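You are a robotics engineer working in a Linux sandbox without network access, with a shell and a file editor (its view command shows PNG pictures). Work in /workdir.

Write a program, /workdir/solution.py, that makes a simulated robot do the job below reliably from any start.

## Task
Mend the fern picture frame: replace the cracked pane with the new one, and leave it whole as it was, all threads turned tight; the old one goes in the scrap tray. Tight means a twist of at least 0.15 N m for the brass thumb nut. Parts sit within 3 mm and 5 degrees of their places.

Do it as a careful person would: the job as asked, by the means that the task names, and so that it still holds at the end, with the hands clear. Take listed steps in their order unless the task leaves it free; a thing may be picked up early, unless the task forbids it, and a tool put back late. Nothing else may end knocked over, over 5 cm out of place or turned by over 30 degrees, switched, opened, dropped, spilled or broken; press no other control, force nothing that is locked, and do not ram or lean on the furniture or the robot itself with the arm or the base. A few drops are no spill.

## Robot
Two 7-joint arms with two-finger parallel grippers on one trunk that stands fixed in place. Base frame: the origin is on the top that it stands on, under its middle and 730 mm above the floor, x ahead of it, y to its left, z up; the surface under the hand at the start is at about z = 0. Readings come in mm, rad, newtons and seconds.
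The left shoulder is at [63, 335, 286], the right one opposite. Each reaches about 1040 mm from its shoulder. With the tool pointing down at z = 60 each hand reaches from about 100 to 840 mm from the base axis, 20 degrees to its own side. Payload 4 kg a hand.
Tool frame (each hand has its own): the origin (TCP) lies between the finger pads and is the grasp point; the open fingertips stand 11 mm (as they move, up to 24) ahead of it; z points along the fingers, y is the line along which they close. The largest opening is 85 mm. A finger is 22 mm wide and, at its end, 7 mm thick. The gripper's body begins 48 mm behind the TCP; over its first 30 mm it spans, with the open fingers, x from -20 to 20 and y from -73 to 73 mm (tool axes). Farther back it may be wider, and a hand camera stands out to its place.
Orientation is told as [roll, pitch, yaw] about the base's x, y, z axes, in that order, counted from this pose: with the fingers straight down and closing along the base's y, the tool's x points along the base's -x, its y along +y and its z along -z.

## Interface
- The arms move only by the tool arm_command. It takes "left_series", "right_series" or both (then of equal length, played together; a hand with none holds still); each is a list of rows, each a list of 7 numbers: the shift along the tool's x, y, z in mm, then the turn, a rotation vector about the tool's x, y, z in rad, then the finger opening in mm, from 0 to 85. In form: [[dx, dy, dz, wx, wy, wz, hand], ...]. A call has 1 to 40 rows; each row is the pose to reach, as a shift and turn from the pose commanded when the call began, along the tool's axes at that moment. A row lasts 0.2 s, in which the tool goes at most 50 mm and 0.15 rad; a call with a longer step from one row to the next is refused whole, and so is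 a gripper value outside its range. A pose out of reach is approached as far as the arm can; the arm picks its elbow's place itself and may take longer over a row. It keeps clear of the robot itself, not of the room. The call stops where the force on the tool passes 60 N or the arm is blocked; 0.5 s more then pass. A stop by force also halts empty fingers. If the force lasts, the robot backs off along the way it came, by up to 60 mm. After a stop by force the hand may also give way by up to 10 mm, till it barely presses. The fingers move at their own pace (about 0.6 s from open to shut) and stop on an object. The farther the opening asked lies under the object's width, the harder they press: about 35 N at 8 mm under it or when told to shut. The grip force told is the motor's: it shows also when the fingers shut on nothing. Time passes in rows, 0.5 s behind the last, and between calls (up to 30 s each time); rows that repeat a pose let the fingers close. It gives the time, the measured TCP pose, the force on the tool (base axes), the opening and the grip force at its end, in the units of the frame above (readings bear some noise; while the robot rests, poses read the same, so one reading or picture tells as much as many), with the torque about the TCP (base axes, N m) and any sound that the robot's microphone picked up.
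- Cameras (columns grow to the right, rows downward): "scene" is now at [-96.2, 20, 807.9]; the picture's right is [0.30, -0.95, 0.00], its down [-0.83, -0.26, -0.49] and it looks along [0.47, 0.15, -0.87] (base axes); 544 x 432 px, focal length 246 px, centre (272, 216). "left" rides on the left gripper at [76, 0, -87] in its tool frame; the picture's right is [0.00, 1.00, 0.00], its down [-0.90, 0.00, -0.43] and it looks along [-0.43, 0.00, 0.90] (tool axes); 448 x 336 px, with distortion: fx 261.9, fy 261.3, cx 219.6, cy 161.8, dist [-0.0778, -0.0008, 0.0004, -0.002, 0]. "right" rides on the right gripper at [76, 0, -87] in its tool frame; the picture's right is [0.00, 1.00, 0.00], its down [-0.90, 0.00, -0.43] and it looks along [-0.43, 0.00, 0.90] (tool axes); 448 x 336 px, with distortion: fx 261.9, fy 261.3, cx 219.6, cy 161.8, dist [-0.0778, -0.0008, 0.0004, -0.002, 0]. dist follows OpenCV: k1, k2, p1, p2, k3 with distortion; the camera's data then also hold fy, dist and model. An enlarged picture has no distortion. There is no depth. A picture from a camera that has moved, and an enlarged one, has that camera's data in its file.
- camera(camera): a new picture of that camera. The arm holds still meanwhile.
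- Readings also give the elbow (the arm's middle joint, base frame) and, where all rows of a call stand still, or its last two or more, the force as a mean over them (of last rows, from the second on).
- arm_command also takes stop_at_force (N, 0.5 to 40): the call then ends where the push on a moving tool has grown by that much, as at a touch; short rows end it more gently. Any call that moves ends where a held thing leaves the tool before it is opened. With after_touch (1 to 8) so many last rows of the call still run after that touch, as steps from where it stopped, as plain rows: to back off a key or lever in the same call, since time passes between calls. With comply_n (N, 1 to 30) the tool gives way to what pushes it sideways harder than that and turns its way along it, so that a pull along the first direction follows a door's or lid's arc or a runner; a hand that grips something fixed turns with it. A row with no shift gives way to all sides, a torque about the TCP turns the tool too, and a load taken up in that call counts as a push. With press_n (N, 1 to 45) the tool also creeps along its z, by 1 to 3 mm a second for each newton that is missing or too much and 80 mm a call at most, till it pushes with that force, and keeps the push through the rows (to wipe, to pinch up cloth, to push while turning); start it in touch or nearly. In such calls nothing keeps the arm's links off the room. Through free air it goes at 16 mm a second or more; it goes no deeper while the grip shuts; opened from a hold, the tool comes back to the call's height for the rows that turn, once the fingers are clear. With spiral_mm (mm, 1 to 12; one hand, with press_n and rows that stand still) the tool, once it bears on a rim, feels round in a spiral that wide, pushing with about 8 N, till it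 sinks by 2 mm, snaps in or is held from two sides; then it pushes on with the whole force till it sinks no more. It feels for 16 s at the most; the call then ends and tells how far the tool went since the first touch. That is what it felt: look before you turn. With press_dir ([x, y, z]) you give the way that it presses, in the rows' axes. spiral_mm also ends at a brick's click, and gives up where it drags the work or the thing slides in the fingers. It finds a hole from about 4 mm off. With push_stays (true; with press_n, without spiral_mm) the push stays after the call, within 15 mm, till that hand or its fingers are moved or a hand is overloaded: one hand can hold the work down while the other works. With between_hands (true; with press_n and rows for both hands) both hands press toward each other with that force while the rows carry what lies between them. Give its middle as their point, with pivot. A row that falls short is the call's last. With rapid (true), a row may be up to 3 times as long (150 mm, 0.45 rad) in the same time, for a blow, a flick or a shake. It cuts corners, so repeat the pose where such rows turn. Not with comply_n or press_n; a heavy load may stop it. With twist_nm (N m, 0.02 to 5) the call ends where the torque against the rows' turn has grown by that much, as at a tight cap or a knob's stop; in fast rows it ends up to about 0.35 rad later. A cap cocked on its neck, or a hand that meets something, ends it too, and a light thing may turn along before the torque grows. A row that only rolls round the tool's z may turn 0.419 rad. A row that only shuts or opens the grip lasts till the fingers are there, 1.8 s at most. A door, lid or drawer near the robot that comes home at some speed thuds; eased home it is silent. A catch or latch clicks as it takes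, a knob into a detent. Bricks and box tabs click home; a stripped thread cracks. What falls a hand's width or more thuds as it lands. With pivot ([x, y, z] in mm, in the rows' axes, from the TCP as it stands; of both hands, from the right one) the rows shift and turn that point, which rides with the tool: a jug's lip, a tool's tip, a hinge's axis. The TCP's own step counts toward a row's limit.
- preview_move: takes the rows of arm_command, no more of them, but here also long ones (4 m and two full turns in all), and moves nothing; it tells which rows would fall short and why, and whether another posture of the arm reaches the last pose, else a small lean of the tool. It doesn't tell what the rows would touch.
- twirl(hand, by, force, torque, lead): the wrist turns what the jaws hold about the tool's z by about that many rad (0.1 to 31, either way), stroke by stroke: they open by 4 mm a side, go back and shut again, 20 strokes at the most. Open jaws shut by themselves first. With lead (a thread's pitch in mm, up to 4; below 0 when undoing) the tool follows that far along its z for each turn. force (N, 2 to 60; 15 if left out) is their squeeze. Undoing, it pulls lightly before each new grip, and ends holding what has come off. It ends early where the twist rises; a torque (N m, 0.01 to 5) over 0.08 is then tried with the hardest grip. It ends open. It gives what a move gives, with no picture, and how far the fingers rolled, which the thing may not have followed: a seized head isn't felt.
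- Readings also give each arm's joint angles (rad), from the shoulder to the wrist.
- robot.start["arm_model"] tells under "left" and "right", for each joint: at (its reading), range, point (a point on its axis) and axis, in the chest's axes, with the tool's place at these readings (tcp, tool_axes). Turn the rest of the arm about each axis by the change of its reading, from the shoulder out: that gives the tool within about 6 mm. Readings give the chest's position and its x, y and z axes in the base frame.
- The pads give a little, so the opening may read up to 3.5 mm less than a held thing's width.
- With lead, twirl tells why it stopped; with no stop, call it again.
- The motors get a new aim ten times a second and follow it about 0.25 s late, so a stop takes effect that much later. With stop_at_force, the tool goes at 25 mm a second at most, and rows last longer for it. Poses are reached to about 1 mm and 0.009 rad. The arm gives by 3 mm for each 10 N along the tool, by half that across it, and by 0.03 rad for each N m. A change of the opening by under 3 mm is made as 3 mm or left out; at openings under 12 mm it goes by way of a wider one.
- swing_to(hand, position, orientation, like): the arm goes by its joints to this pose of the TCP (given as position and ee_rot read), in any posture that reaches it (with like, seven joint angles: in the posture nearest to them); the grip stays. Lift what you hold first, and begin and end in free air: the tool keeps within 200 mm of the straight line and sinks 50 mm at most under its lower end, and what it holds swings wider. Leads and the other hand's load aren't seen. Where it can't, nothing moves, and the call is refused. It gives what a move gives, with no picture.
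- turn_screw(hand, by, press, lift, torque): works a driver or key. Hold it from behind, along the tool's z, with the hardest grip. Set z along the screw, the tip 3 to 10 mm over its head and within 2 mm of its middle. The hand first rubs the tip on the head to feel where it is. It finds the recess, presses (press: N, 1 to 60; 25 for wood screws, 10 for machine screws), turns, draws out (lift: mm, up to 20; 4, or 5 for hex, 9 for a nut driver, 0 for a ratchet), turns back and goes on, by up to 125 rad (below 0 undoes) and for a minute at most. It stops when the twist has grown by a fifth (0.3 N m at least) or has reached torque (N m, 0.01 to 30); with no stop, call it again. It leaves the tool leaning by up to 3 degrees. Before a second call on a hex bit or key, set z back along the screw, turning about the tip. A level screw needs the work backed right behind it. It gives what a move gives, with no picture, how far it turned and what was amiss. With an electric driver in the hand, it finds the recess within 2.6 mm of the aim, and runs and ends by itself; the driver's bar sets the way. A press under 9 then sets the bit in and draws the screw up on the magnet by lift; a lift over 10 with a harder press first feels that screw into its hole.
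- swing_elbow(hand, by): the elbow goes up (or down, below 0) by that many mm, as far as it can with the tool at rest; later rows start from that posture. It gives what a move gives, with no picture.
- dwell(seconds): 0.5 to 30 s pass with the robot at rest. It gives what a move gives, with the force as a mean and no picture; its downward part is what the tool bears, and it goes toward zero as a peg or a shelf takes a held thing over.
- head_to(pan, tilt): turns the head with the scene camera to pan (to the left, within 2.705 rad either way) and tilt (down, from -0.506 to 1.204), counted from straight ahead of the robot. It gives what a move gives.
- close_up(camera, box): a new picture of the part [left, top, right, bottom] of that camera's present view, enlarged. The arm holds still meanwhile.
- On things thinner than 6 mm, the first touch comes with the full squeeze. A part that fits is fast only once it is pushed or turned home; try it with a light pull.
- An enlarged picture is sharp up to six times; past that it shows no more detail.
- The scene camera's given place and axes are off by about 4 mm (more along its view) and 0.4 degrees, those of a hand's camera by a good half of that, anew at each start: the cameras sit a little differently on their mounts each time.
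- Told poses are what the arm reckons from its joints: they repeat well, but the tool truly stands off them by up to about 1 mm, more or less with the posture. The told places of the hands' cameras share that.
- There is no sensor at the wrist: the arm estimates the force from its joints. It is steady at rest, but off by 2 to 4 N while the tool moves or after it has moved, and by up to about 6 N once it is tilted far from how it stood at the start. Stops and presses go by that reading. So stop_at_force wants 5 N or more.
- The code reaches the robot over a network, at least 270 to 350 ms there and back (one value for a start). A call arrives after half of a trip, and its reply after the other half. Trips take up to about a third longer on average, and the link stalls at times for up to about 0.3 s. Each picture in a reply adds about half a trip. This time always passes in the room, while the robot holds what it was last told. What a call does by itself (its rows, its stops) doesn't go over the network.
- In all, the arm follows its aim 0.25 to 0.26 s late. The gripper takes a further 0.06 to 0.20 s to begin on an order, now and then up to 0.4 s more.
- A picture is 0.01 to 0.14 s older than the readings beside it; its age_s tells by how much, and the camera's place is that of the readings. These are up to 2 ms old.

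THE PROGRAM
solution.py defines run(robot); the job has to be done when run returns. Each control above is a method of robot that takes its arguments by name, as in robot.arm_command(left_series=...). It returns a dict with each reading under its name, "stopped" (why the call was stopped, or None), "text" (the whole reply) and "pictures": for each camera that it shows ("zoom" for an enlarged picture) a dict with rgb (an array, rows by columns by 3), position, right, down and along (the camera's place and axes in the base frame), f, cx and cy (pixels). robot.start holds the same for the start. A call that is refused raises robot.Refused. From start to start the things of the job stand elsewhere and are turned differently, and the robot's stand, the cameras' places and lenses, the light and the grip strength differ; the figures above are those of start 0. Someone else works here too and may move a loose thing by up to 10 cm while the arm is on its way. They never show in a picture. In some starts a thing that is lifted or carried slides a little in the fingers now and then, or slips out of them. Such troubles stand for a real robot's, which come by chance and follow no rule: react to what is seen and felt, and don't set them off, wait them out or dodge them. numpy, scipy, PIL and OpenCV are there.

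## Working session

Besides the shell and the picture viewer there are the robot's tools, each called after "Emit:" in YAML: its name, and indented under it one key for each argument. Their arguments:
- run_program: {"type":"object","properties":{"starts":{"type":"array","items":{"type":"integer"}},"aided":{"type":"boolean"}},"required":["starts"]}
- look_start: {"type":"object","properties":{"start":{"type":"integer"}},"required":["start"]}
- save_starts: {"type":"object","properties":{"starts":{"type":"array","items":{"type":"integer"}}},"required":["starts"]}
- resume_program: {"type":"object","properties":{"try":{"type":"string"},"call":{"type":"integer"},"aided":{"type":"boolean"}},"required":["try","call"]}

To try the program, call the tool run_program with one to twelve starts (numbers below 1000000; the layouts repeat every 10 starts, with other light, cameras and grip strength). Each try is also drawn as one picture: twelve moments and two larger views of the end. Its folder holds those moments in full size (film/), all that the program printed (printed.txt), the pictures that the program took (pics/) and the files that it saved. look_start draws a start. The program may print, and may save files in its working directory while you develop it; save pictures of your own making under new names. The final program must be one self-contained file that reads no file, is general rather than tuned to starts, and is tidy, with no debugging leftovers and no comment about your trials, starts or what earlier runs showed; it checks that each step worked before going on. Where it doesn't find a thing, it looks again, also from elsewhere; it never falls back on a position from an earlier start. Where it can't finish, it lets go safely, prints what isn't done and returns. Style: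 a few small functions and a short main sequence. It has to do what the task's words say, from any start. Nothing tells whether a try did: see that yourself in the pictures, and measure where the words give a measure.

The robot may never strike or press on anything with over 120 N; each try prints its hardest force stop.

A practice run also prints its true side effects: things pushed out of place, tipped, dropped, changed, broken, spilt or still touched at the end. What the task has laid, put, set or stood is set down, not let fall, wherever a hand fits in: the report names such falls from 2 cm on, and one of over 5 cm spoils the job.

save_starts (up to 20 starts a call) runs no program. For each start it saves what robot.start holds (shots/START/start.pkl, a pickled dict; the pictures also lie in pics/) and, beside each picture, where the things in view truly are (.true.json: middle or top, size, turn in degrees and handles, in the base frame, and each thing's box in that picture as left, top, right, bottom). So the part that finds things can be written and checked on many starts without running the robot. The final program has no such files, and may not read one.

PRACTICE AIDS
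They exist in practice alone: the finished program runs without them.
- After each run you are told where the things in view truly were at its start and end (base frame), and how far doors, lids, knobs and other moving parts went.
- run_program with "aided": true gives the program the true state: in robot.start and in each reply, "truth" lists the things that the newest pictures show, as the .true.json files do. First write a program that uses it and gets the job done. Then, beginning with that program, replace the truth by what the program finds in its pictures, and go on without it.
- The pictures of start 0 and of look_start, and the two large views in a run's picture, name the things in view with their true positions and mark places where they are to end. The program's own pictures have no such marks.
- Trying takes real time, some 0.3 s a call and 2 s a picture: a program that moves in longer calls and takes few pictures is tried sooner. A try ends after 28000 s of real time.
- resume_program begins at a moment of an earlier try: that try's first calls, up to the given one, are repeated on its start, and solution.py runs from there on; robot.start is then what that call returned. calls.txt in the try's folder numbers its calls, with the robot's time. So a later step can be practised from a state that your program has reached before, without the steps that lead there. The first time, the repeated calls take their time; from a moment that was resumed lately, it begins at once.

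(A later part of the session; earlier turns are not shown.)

Emit:
run_program:
  starts: [50,51,52,53,54,55,56,57,58,59]
  aided: true

```text
start 50: the program ran to its end; ended at 1412 s after 397 calls; force stops 0; side effects: none; picture: runs/018_start50/film.png
truly, at the start (base frame, mm): fern picture middle [329.0, 172.0, 46.0], turned -111.0 degrees; new pane middle [239.0, 457.0, 66.0], turned -104.0 degrees; oak rim middle [329.0, 172.0, 77.0], turned -111.0 degrees; brass thumb nut middle [239.0, 112.0, 90.0], turned -111.0 degrees; brass thumb nut middle [419.0, 232.0, 90.0], turned -111.0 degrees; brass thumb nut middle [357.0, 67.0, 90.0], turned -111.0 degrees; cracked pane middle [329.0, 172.0, 69.0], turned -111.0 degrees; scrap top [319.0, -119.0, 4.0], turned -82.0 degrees; glazing leaflet middle [603.0, -83.0, 133.0], turned -93.0 degrees; easel leaflet middle [637.0, 431.0, 133.0], turned -90.0 degrees; scrap tray middle [319.0, -119.0, 15.0], turned -82.0 degrees; felted block middle [239.0, 457.0, 32.0], turned -104.0 degrees; red team shirt middle [316.0, -389.0, 35.0], its own corners (two of the hem, then the upper outer ends) [[236.0, -383.0, 2.0], [315.0, -363.0, 1.0], [334.0, -487.0, 1.0], [256.0, -316.0, 3.0]], the middle of its top edge [408.0, -441.0, 2.0], 18% lying open
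truly, at the end (base frame, mm): fern picture middle [332.0, 173.0, 46.0], turned -98.0 degrees; new pane middle [333.0, 173.0, 69.0], turned -98.0 degrees; oak rim middle [332.0, 174.0, 77.0], turned -98.0 degrees; brass thumb nut middle [282.0, 269.0, 90.0], turned 62.0 degrees; brass thumb nut middle [377.0, 204.0, 82.0], turned -89.0 degrees; brass thumb nut middle [430.0, 50.0, 8.0], turned 96.0 degrees; cracked pane middle [323.0, -142.0, 6.0], turned 98.0 degrees; scrap top [319.0, -121.0, 4.0], turned -82.0 degrees; easel leaflet middle [637.0, 431.0, 133.0], turned -90.0 degrees; felted block middle [239.0, 457.0, 32.0], turned -104.0 degrees; glazing leaflet middle [603.0, -83.0, 133.0], turned -93.0 degrees; scrap tray middle [319.0, -121.0, 15.0], turned -82.0 degrees
SLIP/heard at call 344
retry put_on_nut 1
raised put_on_nut Unfinished('a nut does not get tight on its seat')
Stopped: a nut does not get tight on its seat. Not done: turn nut 2 on tight; turn nut 3 on tight; turn nut 4 on tight; slide the frame back.

start 51: the program ran to its end; ended at 1838 s after 460 calls; force stops 0; side effects: none; picture: runs/018_start51/film.png
truly, at the start (base frame, mm): fern picture middle [291.0, 217.0, 46.0], turned -117.0 degrees; new pane middle [312.0, 544.0, 66.0], turned -93.0 degrees; oak rim middle [291.0, 217.0, 77.0], turned -117.0 degrees; brass thumb nut middle [275.0, 324.0, 90.0], turned -117.0 degrees; brass thumb nut middle [195.0, 168.0, 90.0], turned -117.0 degrees; brass thumb nut middle [387.0, 267.0, 90.0], turned -117.0 degrees; brass thumb nut middle [307.0, 110.0, 90.0], turned -117.0 degrees; cracked pane middle [291.0, 217.0, 69.0], turned -117.0 degrees; scrap top [334.0, -97.0, 4.0], turned -117.0 degrees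; easel leaflet middle [637.0, 431.0, 133.0], turned -90.0 degrees; felted block middle [312.0, 544.0, 32.0], turned -93.0 degrees; scrap tray middle [334.0, -97.0, 15.0], turned -117.0 degrees; glazing leaflet middle [631.0, -40.0, 133.0], turned -89.0 degrees; shipping label middle [183.0, 761.0, 75.0], turned -90.0 degrees; label feeder middle [209.0, 761.0, 38.0], turned -90.0 degrees
truly, at the end (base frame, mm): fern picture middle [293.0, 216.0, 46.0], turned -119.0 degrees; new pane middle [293.0, 215.0, 69.0], turned -119.0 degrees; oak rim middle [292.0, 216.0, 77.0], turned -119.0 degrees; brass thumb nut middle [280.0, 323.0, 90.0], turned -114.0 degrees; brass thumb nut middle [196.0, 169.0, 90.0], turned 3.0 degrees; brass thumb nut middle [391.0, 262.0, 90.0], turned 11.0 degrees; brass thumb nut middle [306.0, 108.0, 90.0], turned 52.0 degrees; cracked pane middle [323.0, -119.0, 6.0], turned 63.0 degrees; scrap top [333.0, -100.0, 4.0], turned -117.0 degrees; shipping label middle [183.0, 761.0, 75.0], turned -90.0 degrees; red team shirt middle [316.0, -389.0, 35.0], its own corners (two of the hem, then the upper outer ends) [[236.0, -383.0, 2.0], [315.0, -363.0, 1.0], [334.0, -487.0, 1.0], [256.0, -316.0, 3.0]], the middle of its top edge [408.0, -441.0, 2.0], 18% lying open; scrap tray middle [333.0, -100.0, 15.0], turned -117.0 degrees

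start 52: the program ran to its end; ended at 1816 s after 454 calls; force stops 0; side effects: none; picture: runs/018_start52/film.png
truly, at the start (base frame, mm): fern picture middle [253.0, 218.0, 46.0], turned -111.0 degrees; new pane middle [286.0, 538.0, 66.0], turned -95.0 degrees; oak rim middle [253.0, 218.0, 77.0], turned -111.0 degrees; brass thumb nut middle [227.0, 323.0, 90.0], turned -111.0 degrees; brass thumb nut middle [162.0, 159.0, 90.0], turned -111.0 degrees; brass thumb nut middle [344.0, 277.0, 90.0], turned -111.0 degrees; brass thumb nut middle [280.0, 113.0, 90.0], turned -111.0 degrees; cracked pane middle [253.0, 218.0, 69.0], turned -111.0 degrees; scrap top [331.0, -53.0, 4.0], turned -91.0 degrees; scrap tray middle [331.0, -53.0, 15.0], turned -91.0 degrees; glazing leaflet middle [554.0, -122.0, 133.0], turned -90.0 degrees; felted block middle [286.0, 538.0, 32.0], turned -95.0 degrees; shipping label middle [183.0, 761.0, 75.0], turned -90.0 degrees; label feeder middle [209.0, 761.0, 38.0], turned -90.0 degrees; easel leaflet middle [637.0, 431.0, 133.0], turned -90.0 degrees; red tape gun middle [247.0, 905.0, 29.0], turned 2.0 degrees
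truly, at the end (base frame, mm): fern picture middle [252.0, 219.0, 46.0], turned -111.0 degrees; new pane middle [253.0, 219.0, 69.0], turned -111.0 degrees; oak rim middle [252.0, 219.0, 77.0], turned -111.0 degrees; brass thumb nut middle [225.0, 323.0, 90.0], turned -13.0 degrees; brass thumb nut middle [161.0, 160.0, 90.0], turned -136.0 degrees; brass thumb nut middle [343.0, 277.0, 90.0], turned 47.0 degrees; brass thumb nut middle [278.0, 114.0, 90.0], turned 36.0 degrees; cracked pane middle [330.0, -77.0, 6.0], turned 89.0 degrees; scrap top [331.0, -55.0, 4.0], turned -91.0 degrees; shipping label middle [183.0, 761.0, 75.0], turned -90.0 degrees; red team shirt middle [316.0, -389.0, 35.0], its own corners (two of the hem, then the upper outer ends) [[236.0, -383.0, 2.0], [315.0, -363.0, 1.0], [334.0, -487.0, 1.0], [256.0, -316.0, 3.0]], the middle of its top edge [408.0, -441.0, 2.0], 18% lying open; glazing leaflet middle [554.0, -122.0, 133.0], turned -90.0 degrees; label feeder middle [209.0, 761.0, 38.0], turned -90.0 degrees
SLIP/heard at call 312

start 53: the program ran to its end; ended at 1765 s after 443 calls; force stops 0; side effects: none; picture: runs/018_start53/film.png
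truly, at the start (base frame, mm): fern picture middle [331.0, 185.0, 46.0], turned -66.0 degrees; new pane middle [221.0, 462.0, 66.0], turned -87.0 degrees; oak rim middle [331.0, 185.0, 77.0], turned -66.0 degrees; brass thumb nut middle [237.0, 239.0, 90.0], turned -66.0 degrees; brass thumb nut middle [310.0, 79.0, 90.0], turned -66.0 degrees; brass thumb nut middle [352.0, 291.0, 90.0], turned -66.0 degrees; brass thumb nut middle [424.0, 131.0, 90.0], turned -66.0 degrees; cracked pane middle [331.0, 185.0, 69.0], turned -66.0 degrees; scrap top [308.0, -119.0, 4.0], turned -78.0 degrees; easel leaflet middle [637.0, 431.0, 133.0], turned -90.0 degrees; felted block middle [221.0, 462.0, 32.0], turned -87.0 degrees; glazing leaflet middle [599.0, -54.0, 133.0], turned -88.0 degrees; scrap tray middle [308.0, -119.0, 15.0], turned -78.0 degrees; shipping label middle [183.0, 761.0, 75.0], turned -90.0 degrees; label feeder middle [209.0, 761.0, 38.0], turned -90.0 degrees
truly, at the end (base frame, mm): fern picture middle [330.0, 186.0, 46.0], turned -65.0 degrees; new pane middle [330.0, 186.0, 69.0], turned -65.0 degrees; oak rim middle [330.0, 185.0, 77.0], turned -66.0 degrees; brass thumb nut middle [236.0, 239.0, 90.0], turned 109.0 degrees; brass thumb nut middle [310.0, 79.0, 90.0], turned 91.0 degrees; brass thumb nut middle [351.0, 292.0, 90.0], turned 95.0 degrees; brass thumb nut middle [424.0, 132.0, 90.0], turned 87.0 degrees; cracked pane middle [313.0, -142.0, 6.0], turned 102.0 degrees; scrap top [307.0, -121.0, 4.0], turned -78.0 degrees; shipping label middle [183.0, 761.0, 75.0], turned -90.0 degrees; red team shirt middle [316.0, -389.0, 35.0], its own corners (two of the hem, then the upper outer ends) [[236.0, -383.0, 2.0], [315.0, -363.0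, 1.0], [334.0, -487.0, 1.0], [256.0, -316.0, 3.0]], the middle of its top edge [408.0, -441.0, 2.0], 18% lying open; scrap tray middle [307.0, -121.0, 15.0], turned -78.0 degrees; glazing leaflet middle [599.0, -54.0, 133.0], turned -88.0 degrees

start 54: the program ran to its end; ended at 1812 s after 453 calls; force stops 0; side effects: none; picture: runs/018_start54/film.png
truly, at the start (base frame, mm): fern picture middle [200.0, 172.0, 46.0], turned -104.0 degrees; new pane middle [281.0, 525.0, 66.0], turned -61.0 degrees; oak rim middle [200.0, 172.0, 77.0], turned -104.0 degrees; brass thumb nut middle [159.0, 272.0, 90.0], turned -104.0 degrees; brass thumb nut middle [118.0, 101.0, 90.0], turned -104.0 degrees; brass thumb nut middle [282.0, 242.0, 90.0], turned -104.0 degrees; brass thumb nut middle [240.0, 71.0, 90.0], turned -104.0 degrees; cracked pane middle [200.0, 172.0, 69.0], turned -104.0 degrees; scrap top [321.0, -101.0, 4.0], turned -90.0 degrees; scrap tray middle [321.0, -101.0, 15.0], turned -90.0 degrees; felted block middle [281.0, 525.0, 32.0], turned -61.0 degrees; glazing leaflet middle [586.0, -143.0, 133.0], turned -77.0 degrees; easel leaflet middle [637.0, 431.0, 133.0], turned -90.0 degrees; shipping label middle [183.0, 761.0, 75.0], turned -90.0 degrees; label feeder middle [209.0, 761.0, 38.0], turned -90.0 degrees
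truly, at the end (base frame, mm): fern picture middle [198.0, 172.0, 46.0], turned -104.0 degrees; new pane middle [197.0, 172.0, 69.0], turned -104.0 degrees; oak rim middle [199.0, 172.0, 77.0], turned -104.0 degrees; brass thumb nut middle [158.0, 272.0, 90.0], turned -91.0 degrees; brass thumb nut middle [116.0, 101.0, 90.0], turned 133.0 degrees; brass thumb nut middle [280.0, 242.0, 90.0], turned 64.0 degrees; brass thumb nut middle [238.0, 71.0, 90.0], turned 78.0 degrees; cracked pane middle [321.0, -125.0, 6.0], turned 90.0 degrees; scrap top [320.0, -103.0, 4.0], turned -90.0 degrees; shipping label middle [183.0, 761.0, 75.0], turned -90.0 degrees; red team shirt middle [316.0, -389.0, 35.0], its own corners (two of the hem, then the upper outer ends) [[236.0, -383.0, 2.0], [315.0, -363.0, 1.0], [334.0, -487.0, 1.0], [256.0, -316.0, 3.0]], the middle of its top edge [408.0, -441.0, 2.0], 18% lying open; glazing leaflet middle [588.0, -141.0, 133.0], turned -78.0 degrees; label feeder middle [209.0, 761.0, 38.0], turned -90.0 degrees; scrap tray middle [320.0, -103.0, 15.0], turned -90.0 degrees

start 55: the program ran to its end; ended at 1780 s after 441 calls; force stops 0; side effects: none; picture: runs/018_start55/film.png
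truly, at the start (base frame, mm): fern picture middle [192.0, 193.0, 46.0], turned -88.0 degrees; new pane middle [271.0, 465.0, 66.0], turned -75.0 degrees; oak rim middle [192.0, 193.0, 77.0], turned -88.0 degrees; brass thumb nut middle [127.0, 279.0, 90.0], turned -88.0 degrees; brass thumb nut middle [132.0, 103.0, 90.0], turned -88.0 degrees; brass thumb nut middle [253.0, 283.0, 90.0], turned -88.0 degrees; brass thumb nut middle [258.0, 107.0, 90.0], turned -88.0 degrees; cracked pane middle [192.0, 193.0, 69.0], turned -88.0 degrees; scrap top [287.0, -112.0, 4.0], turned -108.0 degrees; red team shirt middle [316.0, -389.0, 35.0], its own corners (two of the hem, then the upper outer ends) [[236.0, -383.0, 2.0], [315.0, -363.0, 1.0], [334.0, -487.0, 1.0], [256.0, -316.0, 3.0]], the middle of its top edge [409.0, -441.0, 2.0], 18% lying open; easel leaflet middle [637.0, 431.0, 133.0], turned -90.0 degrees; felted block middle [271.0, 465.0, 32.0], turned -75.0 degrees; glazing leaflet middle [621.0, -24.0, 133.0], turned -86.0 degrees; shipping label middle [183.0, 761.0, 75.0], turned -90.0 degrees; label feeder middle [209.0, 761.0, 38.0], turned -90.0 degrees; scrap tray middle [287.0, -112.0, 15.0], turned -108.0 degrees
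truly, at the end (base frame, mm):

start 56: the program ran to its end; ended at 1845 s after 464 calls; force stops 0; side effects: none; picture: runs/018_start56/film.png
truly, at the start (base frame, mm): fern picture middle [196.0, 20.0, 46.0], turned -99.0 degrees; new pane middle [235.0, 339.0, 66.0], turned -98.0 degrees; oak rim middle [196.0, 20.0, 77.0], turned -99.0 degrees; brass thumb nut middle [147.0, 117.0, 90.0], turned -99.0 degrees; brass thumb nut middle [120.0, -57.0, 90.0], turned -99.0 degrees; brass thumb nut middle [271.0, 98.0, 90.0], turned -99.0 degrees; brass thumb nut middle [245.0, -76.0, 90.0], turned -99.0 degrees; cracked pane middle [196.0, 20.0, 69.0], turned -99.0 degrees; scrap top [285.0, -275.0, 4.0], turned -88.0 degrees; glazing leaflet middle [557.0, -205.0, 133.0], turned -85.0 degrees; easel leaflet middle [587.0, 281.0, 133.0], turned -90.0 degrees; scrap tray middle [285.0, -275.0, 15.0], turned -88.0 degrees; felted block middle [235.0, 339.0, 32.0], turned -98.0 degrees
truly, at the end (base frame, mm): fern picture middle [197.0, 24.0, 46.0], turned -99.0 degrees; new pane middle [197.0, 23.0, 69.0], turned -99.0 degrees; oak rim middle [195.0, 24.0, 77.0], turned -99.0 degrees; brass thumb nut middle [148.0, 120.0, 90.0], turned 100.0 degrees; brass thumb nut middle [121.0, -54.0, 90.0], turned 58.0 degrees; brass thumb nut middle [273.0, 101.0, 90.0], turned 42.0 degrees; brass thumb nut middle [245.0, -73.0, 90.0], turned 28.0 degrees; cracked pane middle [286.0, -299.0, 6.0], turned 92.0 degrees; scrap top [285.0, -278.0, 4.0], turned -88.0 degrees; shipping label middle [133.0, 611.0, 75.0], turned -90.0 degrees; glazing leaflet middle [557.0, -205.0, 133.0], turned -85.0 degrees; label feeder middle [159.0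, 611.0, 38.0], turned -90.0 degrees; scrap tray middle [285.0, -278.0, 15.0], turned -88.0 degrees; red tape gun middle [197.0, 755.0, 29.0], turned 2.0 degrees

start 57: the program ran to its end; ended at 265 s after 94 calls; force stops 0; side effects: none; picture: runs/018_start57/film.png
truly, at the start (base frame, mm): fern picture middle [231.0, 278.0, 46.0], turned -68.0 degrees; new pane middle [281.0, 627.0, 66.0], turned -67.0 degrees; oak rim middle [231.0, 278.0, 77.0], turned -68.0 degrees; brass thumb nut middle [140.0, 336.0, 90.0], turned -68.0 degrees; brass thumb nut middle [205.0, 172.0, 90.0], turned -68.0 degrees; brass thumb nut middle [256.0, 383.0, 90.0], turned -68.0 degrees; brass thumb nut middle [322.0, 219.0, 90.0], turned -68.0 degrees; cracked pane middle [231.0, 278.0, 69.0], turned -68.0 degrees; scrap top [306.0, -23.0, 4.0], turned -70.0 degrees; easel leaflet middle [637.0, 531.0, 133.0], turned -90.0 degrees; red team shirt middle [316.0, -289.0, 35.0], its own corners (two of the hem, then the upper outer ends) [[236.0, -283.0, 2.0], [315.0, -263.0, 1.0], [334.0, -387.0, 1.0], [256.0, -216.0, 3.0]], the middle of its top edge [409.0, -341.0, 2.0], 18% lying open; felted block middle [281.0, 627.0, 32.0], turned -67.0 degrees; glazing leaflet middle [573.0, 55.0, 133.0], turned -90.0 degrees; shipping label middle [183.0, 861.0, 75.0], turned -90.0 degrees; scrap tray middle [306.0, -23.0, 15.0], turned -70.0 degrees; label feeder middle [209.0, 861.0, 38.0], turned -90.0 degrees
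truly, at the end (base frame, mm): fern picture middle [306.0, 263.0, 46.0], turned -88.0 degrees; new pane middle [281.0, 627.0, 66.0], turned -67.0 degrees; oak rim middle [306.0, 263.0, 77.0], turned -88.0 degrees; brass thumb nut middle [197.0, 318.0, 8.0], turned 107.0 degrees; brass thumb nut middle [245.0, 173.0, 90.0], turned -88.0 degrees; brass thumb nut middle [366.0, 353.0, 90.0], turned -88.0 degrees; brass thumb nut middle [371.0, 177.0, 90.0], turned -88.0 degrees; cracked pane middle [306.0, 263.0, 69.0], turned -88.0 degrees; scrap top [306.0, -23.0, 4.0], turned -70.0 degrees; felted block middle [281.0, 627.0, 32.0], turned -67.0 degrees; scrap tray middle [306.0, -23.0, 15.0], turned -70.0 degrees; shipping label middle [183.0, 861.0, 75.0], turned -90.0 degrees; glazing leaflet middle [573.0, 55.0, 133.0], turned -90.0 degrees
raised take_off_nut Unfinished('the right arm did not get through')
Stopped: the right arm did not get through. Not done: take nut 1 off; take nut 2 off; take nut 3 off; take nut 4 off; take the rim off; lay the cracked pane in the scrap tray; put the new pane on; put the rim on; turn nut 1 on tight; turn nut 2 on tight; turn nut 3 on tight; turn nut 4 on tight; slide the frame back.

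start 58: the program ran to its end; ended at 1907 s after 496 calls; force stops 0; side effects: none; picture: runs/018_start58/film.png
truly, at the start (base frame, mm): fern picture middle [279.0, 266.0, 46.0], turned -119.0 degrees; new pane middle [302.0, 625.0, 66.0], turned -60.0 degrees; oak rim middle [279.0, 266.0, 77.0], turned -119.0 degrees; brass thumb nut middle [267.0, 373.0, 90.0], turned -119.0 degrees; brass thumb nut middle [182.0, 220.0, 90.0], turned -119.0 degrees; brass thumb nut middle [377.0, 312.0, 90.0], turned -119.0 degrees; brass thumb nut middle [292.0, 158.0, 90.0], turned -119.0 degrees; cracked pane middle [279.0, 266.0, 69.0], turned -119.0 degrees; scrap top [312.0, -39.0, 4.0], turned -83.0 degrees; easel leaflet middle [637.0, 531.0, 133.0], turned -90.0 degrees; scrap tray middle [312.0, -39.0, 15.0], turned -83.0 degrees; felted block middle [302.0, 625.0, 32.0], turned -60.0 degrees; glazing leaflet middle [603.0, 85.0, 133.0], turned -87.0 degrees; red team shirt middle [316.0, -289.0, 35.0], its own corners (two of the hem, then the upper outer ends) [[236.0, -283.0, 2.0], [315.0, -263.0, 1.0], [334.0, -387.0, 1.0], [256.0, -216.0, 3.0]], the middle of its top edge [409.0, -341.0, 2.0], 18% lying open
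truly, at the end (base frame, mm): fern picture middle [281.0, 267.0, 46.0], turned -119.0 degrees; new pane middle [281.0, 267.0, 69.0], turned -119.0 degrees; oak rim middle [280.0, 267.0, 77.0], turned -119.0 degrees; brass thumb nut middle [269.0, 374.0, 90.0], turned -117.0 degrees; brass thumb nut middle [183.0, 221.0, 90.0], turned 37.0 degrees; brass thumb nut middle [379.0, 313.0, 90.0], turned 30.0 degrees; brass thumb nut middle [293.0, 159.0, 90.0], turned 48.0 degrees; cracked pane middle [316.0, -64.0, 6.0], turned 97.0 degrees; scrap top [313.0, -42.0, 4.0], turned -83.0 degrees; red team shirt middle [316.0, -289.0, 35.0], its own corners (two of the hem, then the upper outer ends) [[236.0, -283.0, 2.0], [315.0, -263.0, 1.0], [334.0, -387.0, 1.0], [256.0, -216.0, 3.0]], the middle of its top edge [409.0, -341.0, 2.0], 18% lying open; shipping label middle [183.0, 861.0, 75.0], turned -90.0 degrees; label feeder middle [209.0, 861.0, 38.0], turned -90.0 degrees; felted block middle [302.0, 625.0, 32.0], turned -60.0 degrees
retry put_on_rim

start 59: the program ran to its end; ended at 1204 s after 384 calls; force stops 0; side effects: none; picture: runs/018_start59/film.png
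truly, at the start (base frame, mm): fern picture middle [183.0, -13.0, 46.0], turned -104.0 degrees; new pane middle [280.0, 277.0, 66.0], turned -112.0 degrees; oak rim middle [183.0, -13.0, 77.0], turned -104.0 degrees; brass thumb nut middle [144.0, 88.0, 90.0], turned -104.0 degrees; brass thumb nut middle [100.0, -82.0, 90.0], turned -104.0 degrees; brass thumb nut middle [266.0, 57.0, 90.0], turned -104.0 degrees; brass thumb nut middle [222.0, -113.0, 90.0], turned -104.0 degrees; cracked pane middle [183.0, -13.0, 69.0], turned -104.0 degrees; scrap top [315.0, -300.0, 4.0], turned -71.0 degrees; easel leaflet middle [637.0, 231.0, 133.0], turned -90.0 degrees; red team shirt middle [316.0, -589.0, 35.0], its own corners (two of the hem, then the upper outer ends) [[236.0, -583.0, 2.0], [315.0, -563.0, 1.0], [334.0, -687.0, 1.0], [256.0, -516.0, 3.0]], the middle of its top edge [409.0, -641.0, 2.0], 18% lying open; glazing leaflet middle [608.0, -266.0, 133.0], turned -92.0 degrees; scrap tray middle [315.0, -300.0, 15.0], turned -71.0 degrees
truly, at the end (base frame, mm): 
SLIP/heard at call 113
retry take_off_nut 1
SLIP/heard at call 127
retry take_off_nut 1
raised put_on_nut Unfinished('a nut does not get tight on its seat')
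Stopped: a nut does not get tight on its seat. Not done: turn nut 2 on tight; turn nut 3 on tight; turn nut 4 on tight; slide the frame back.
```

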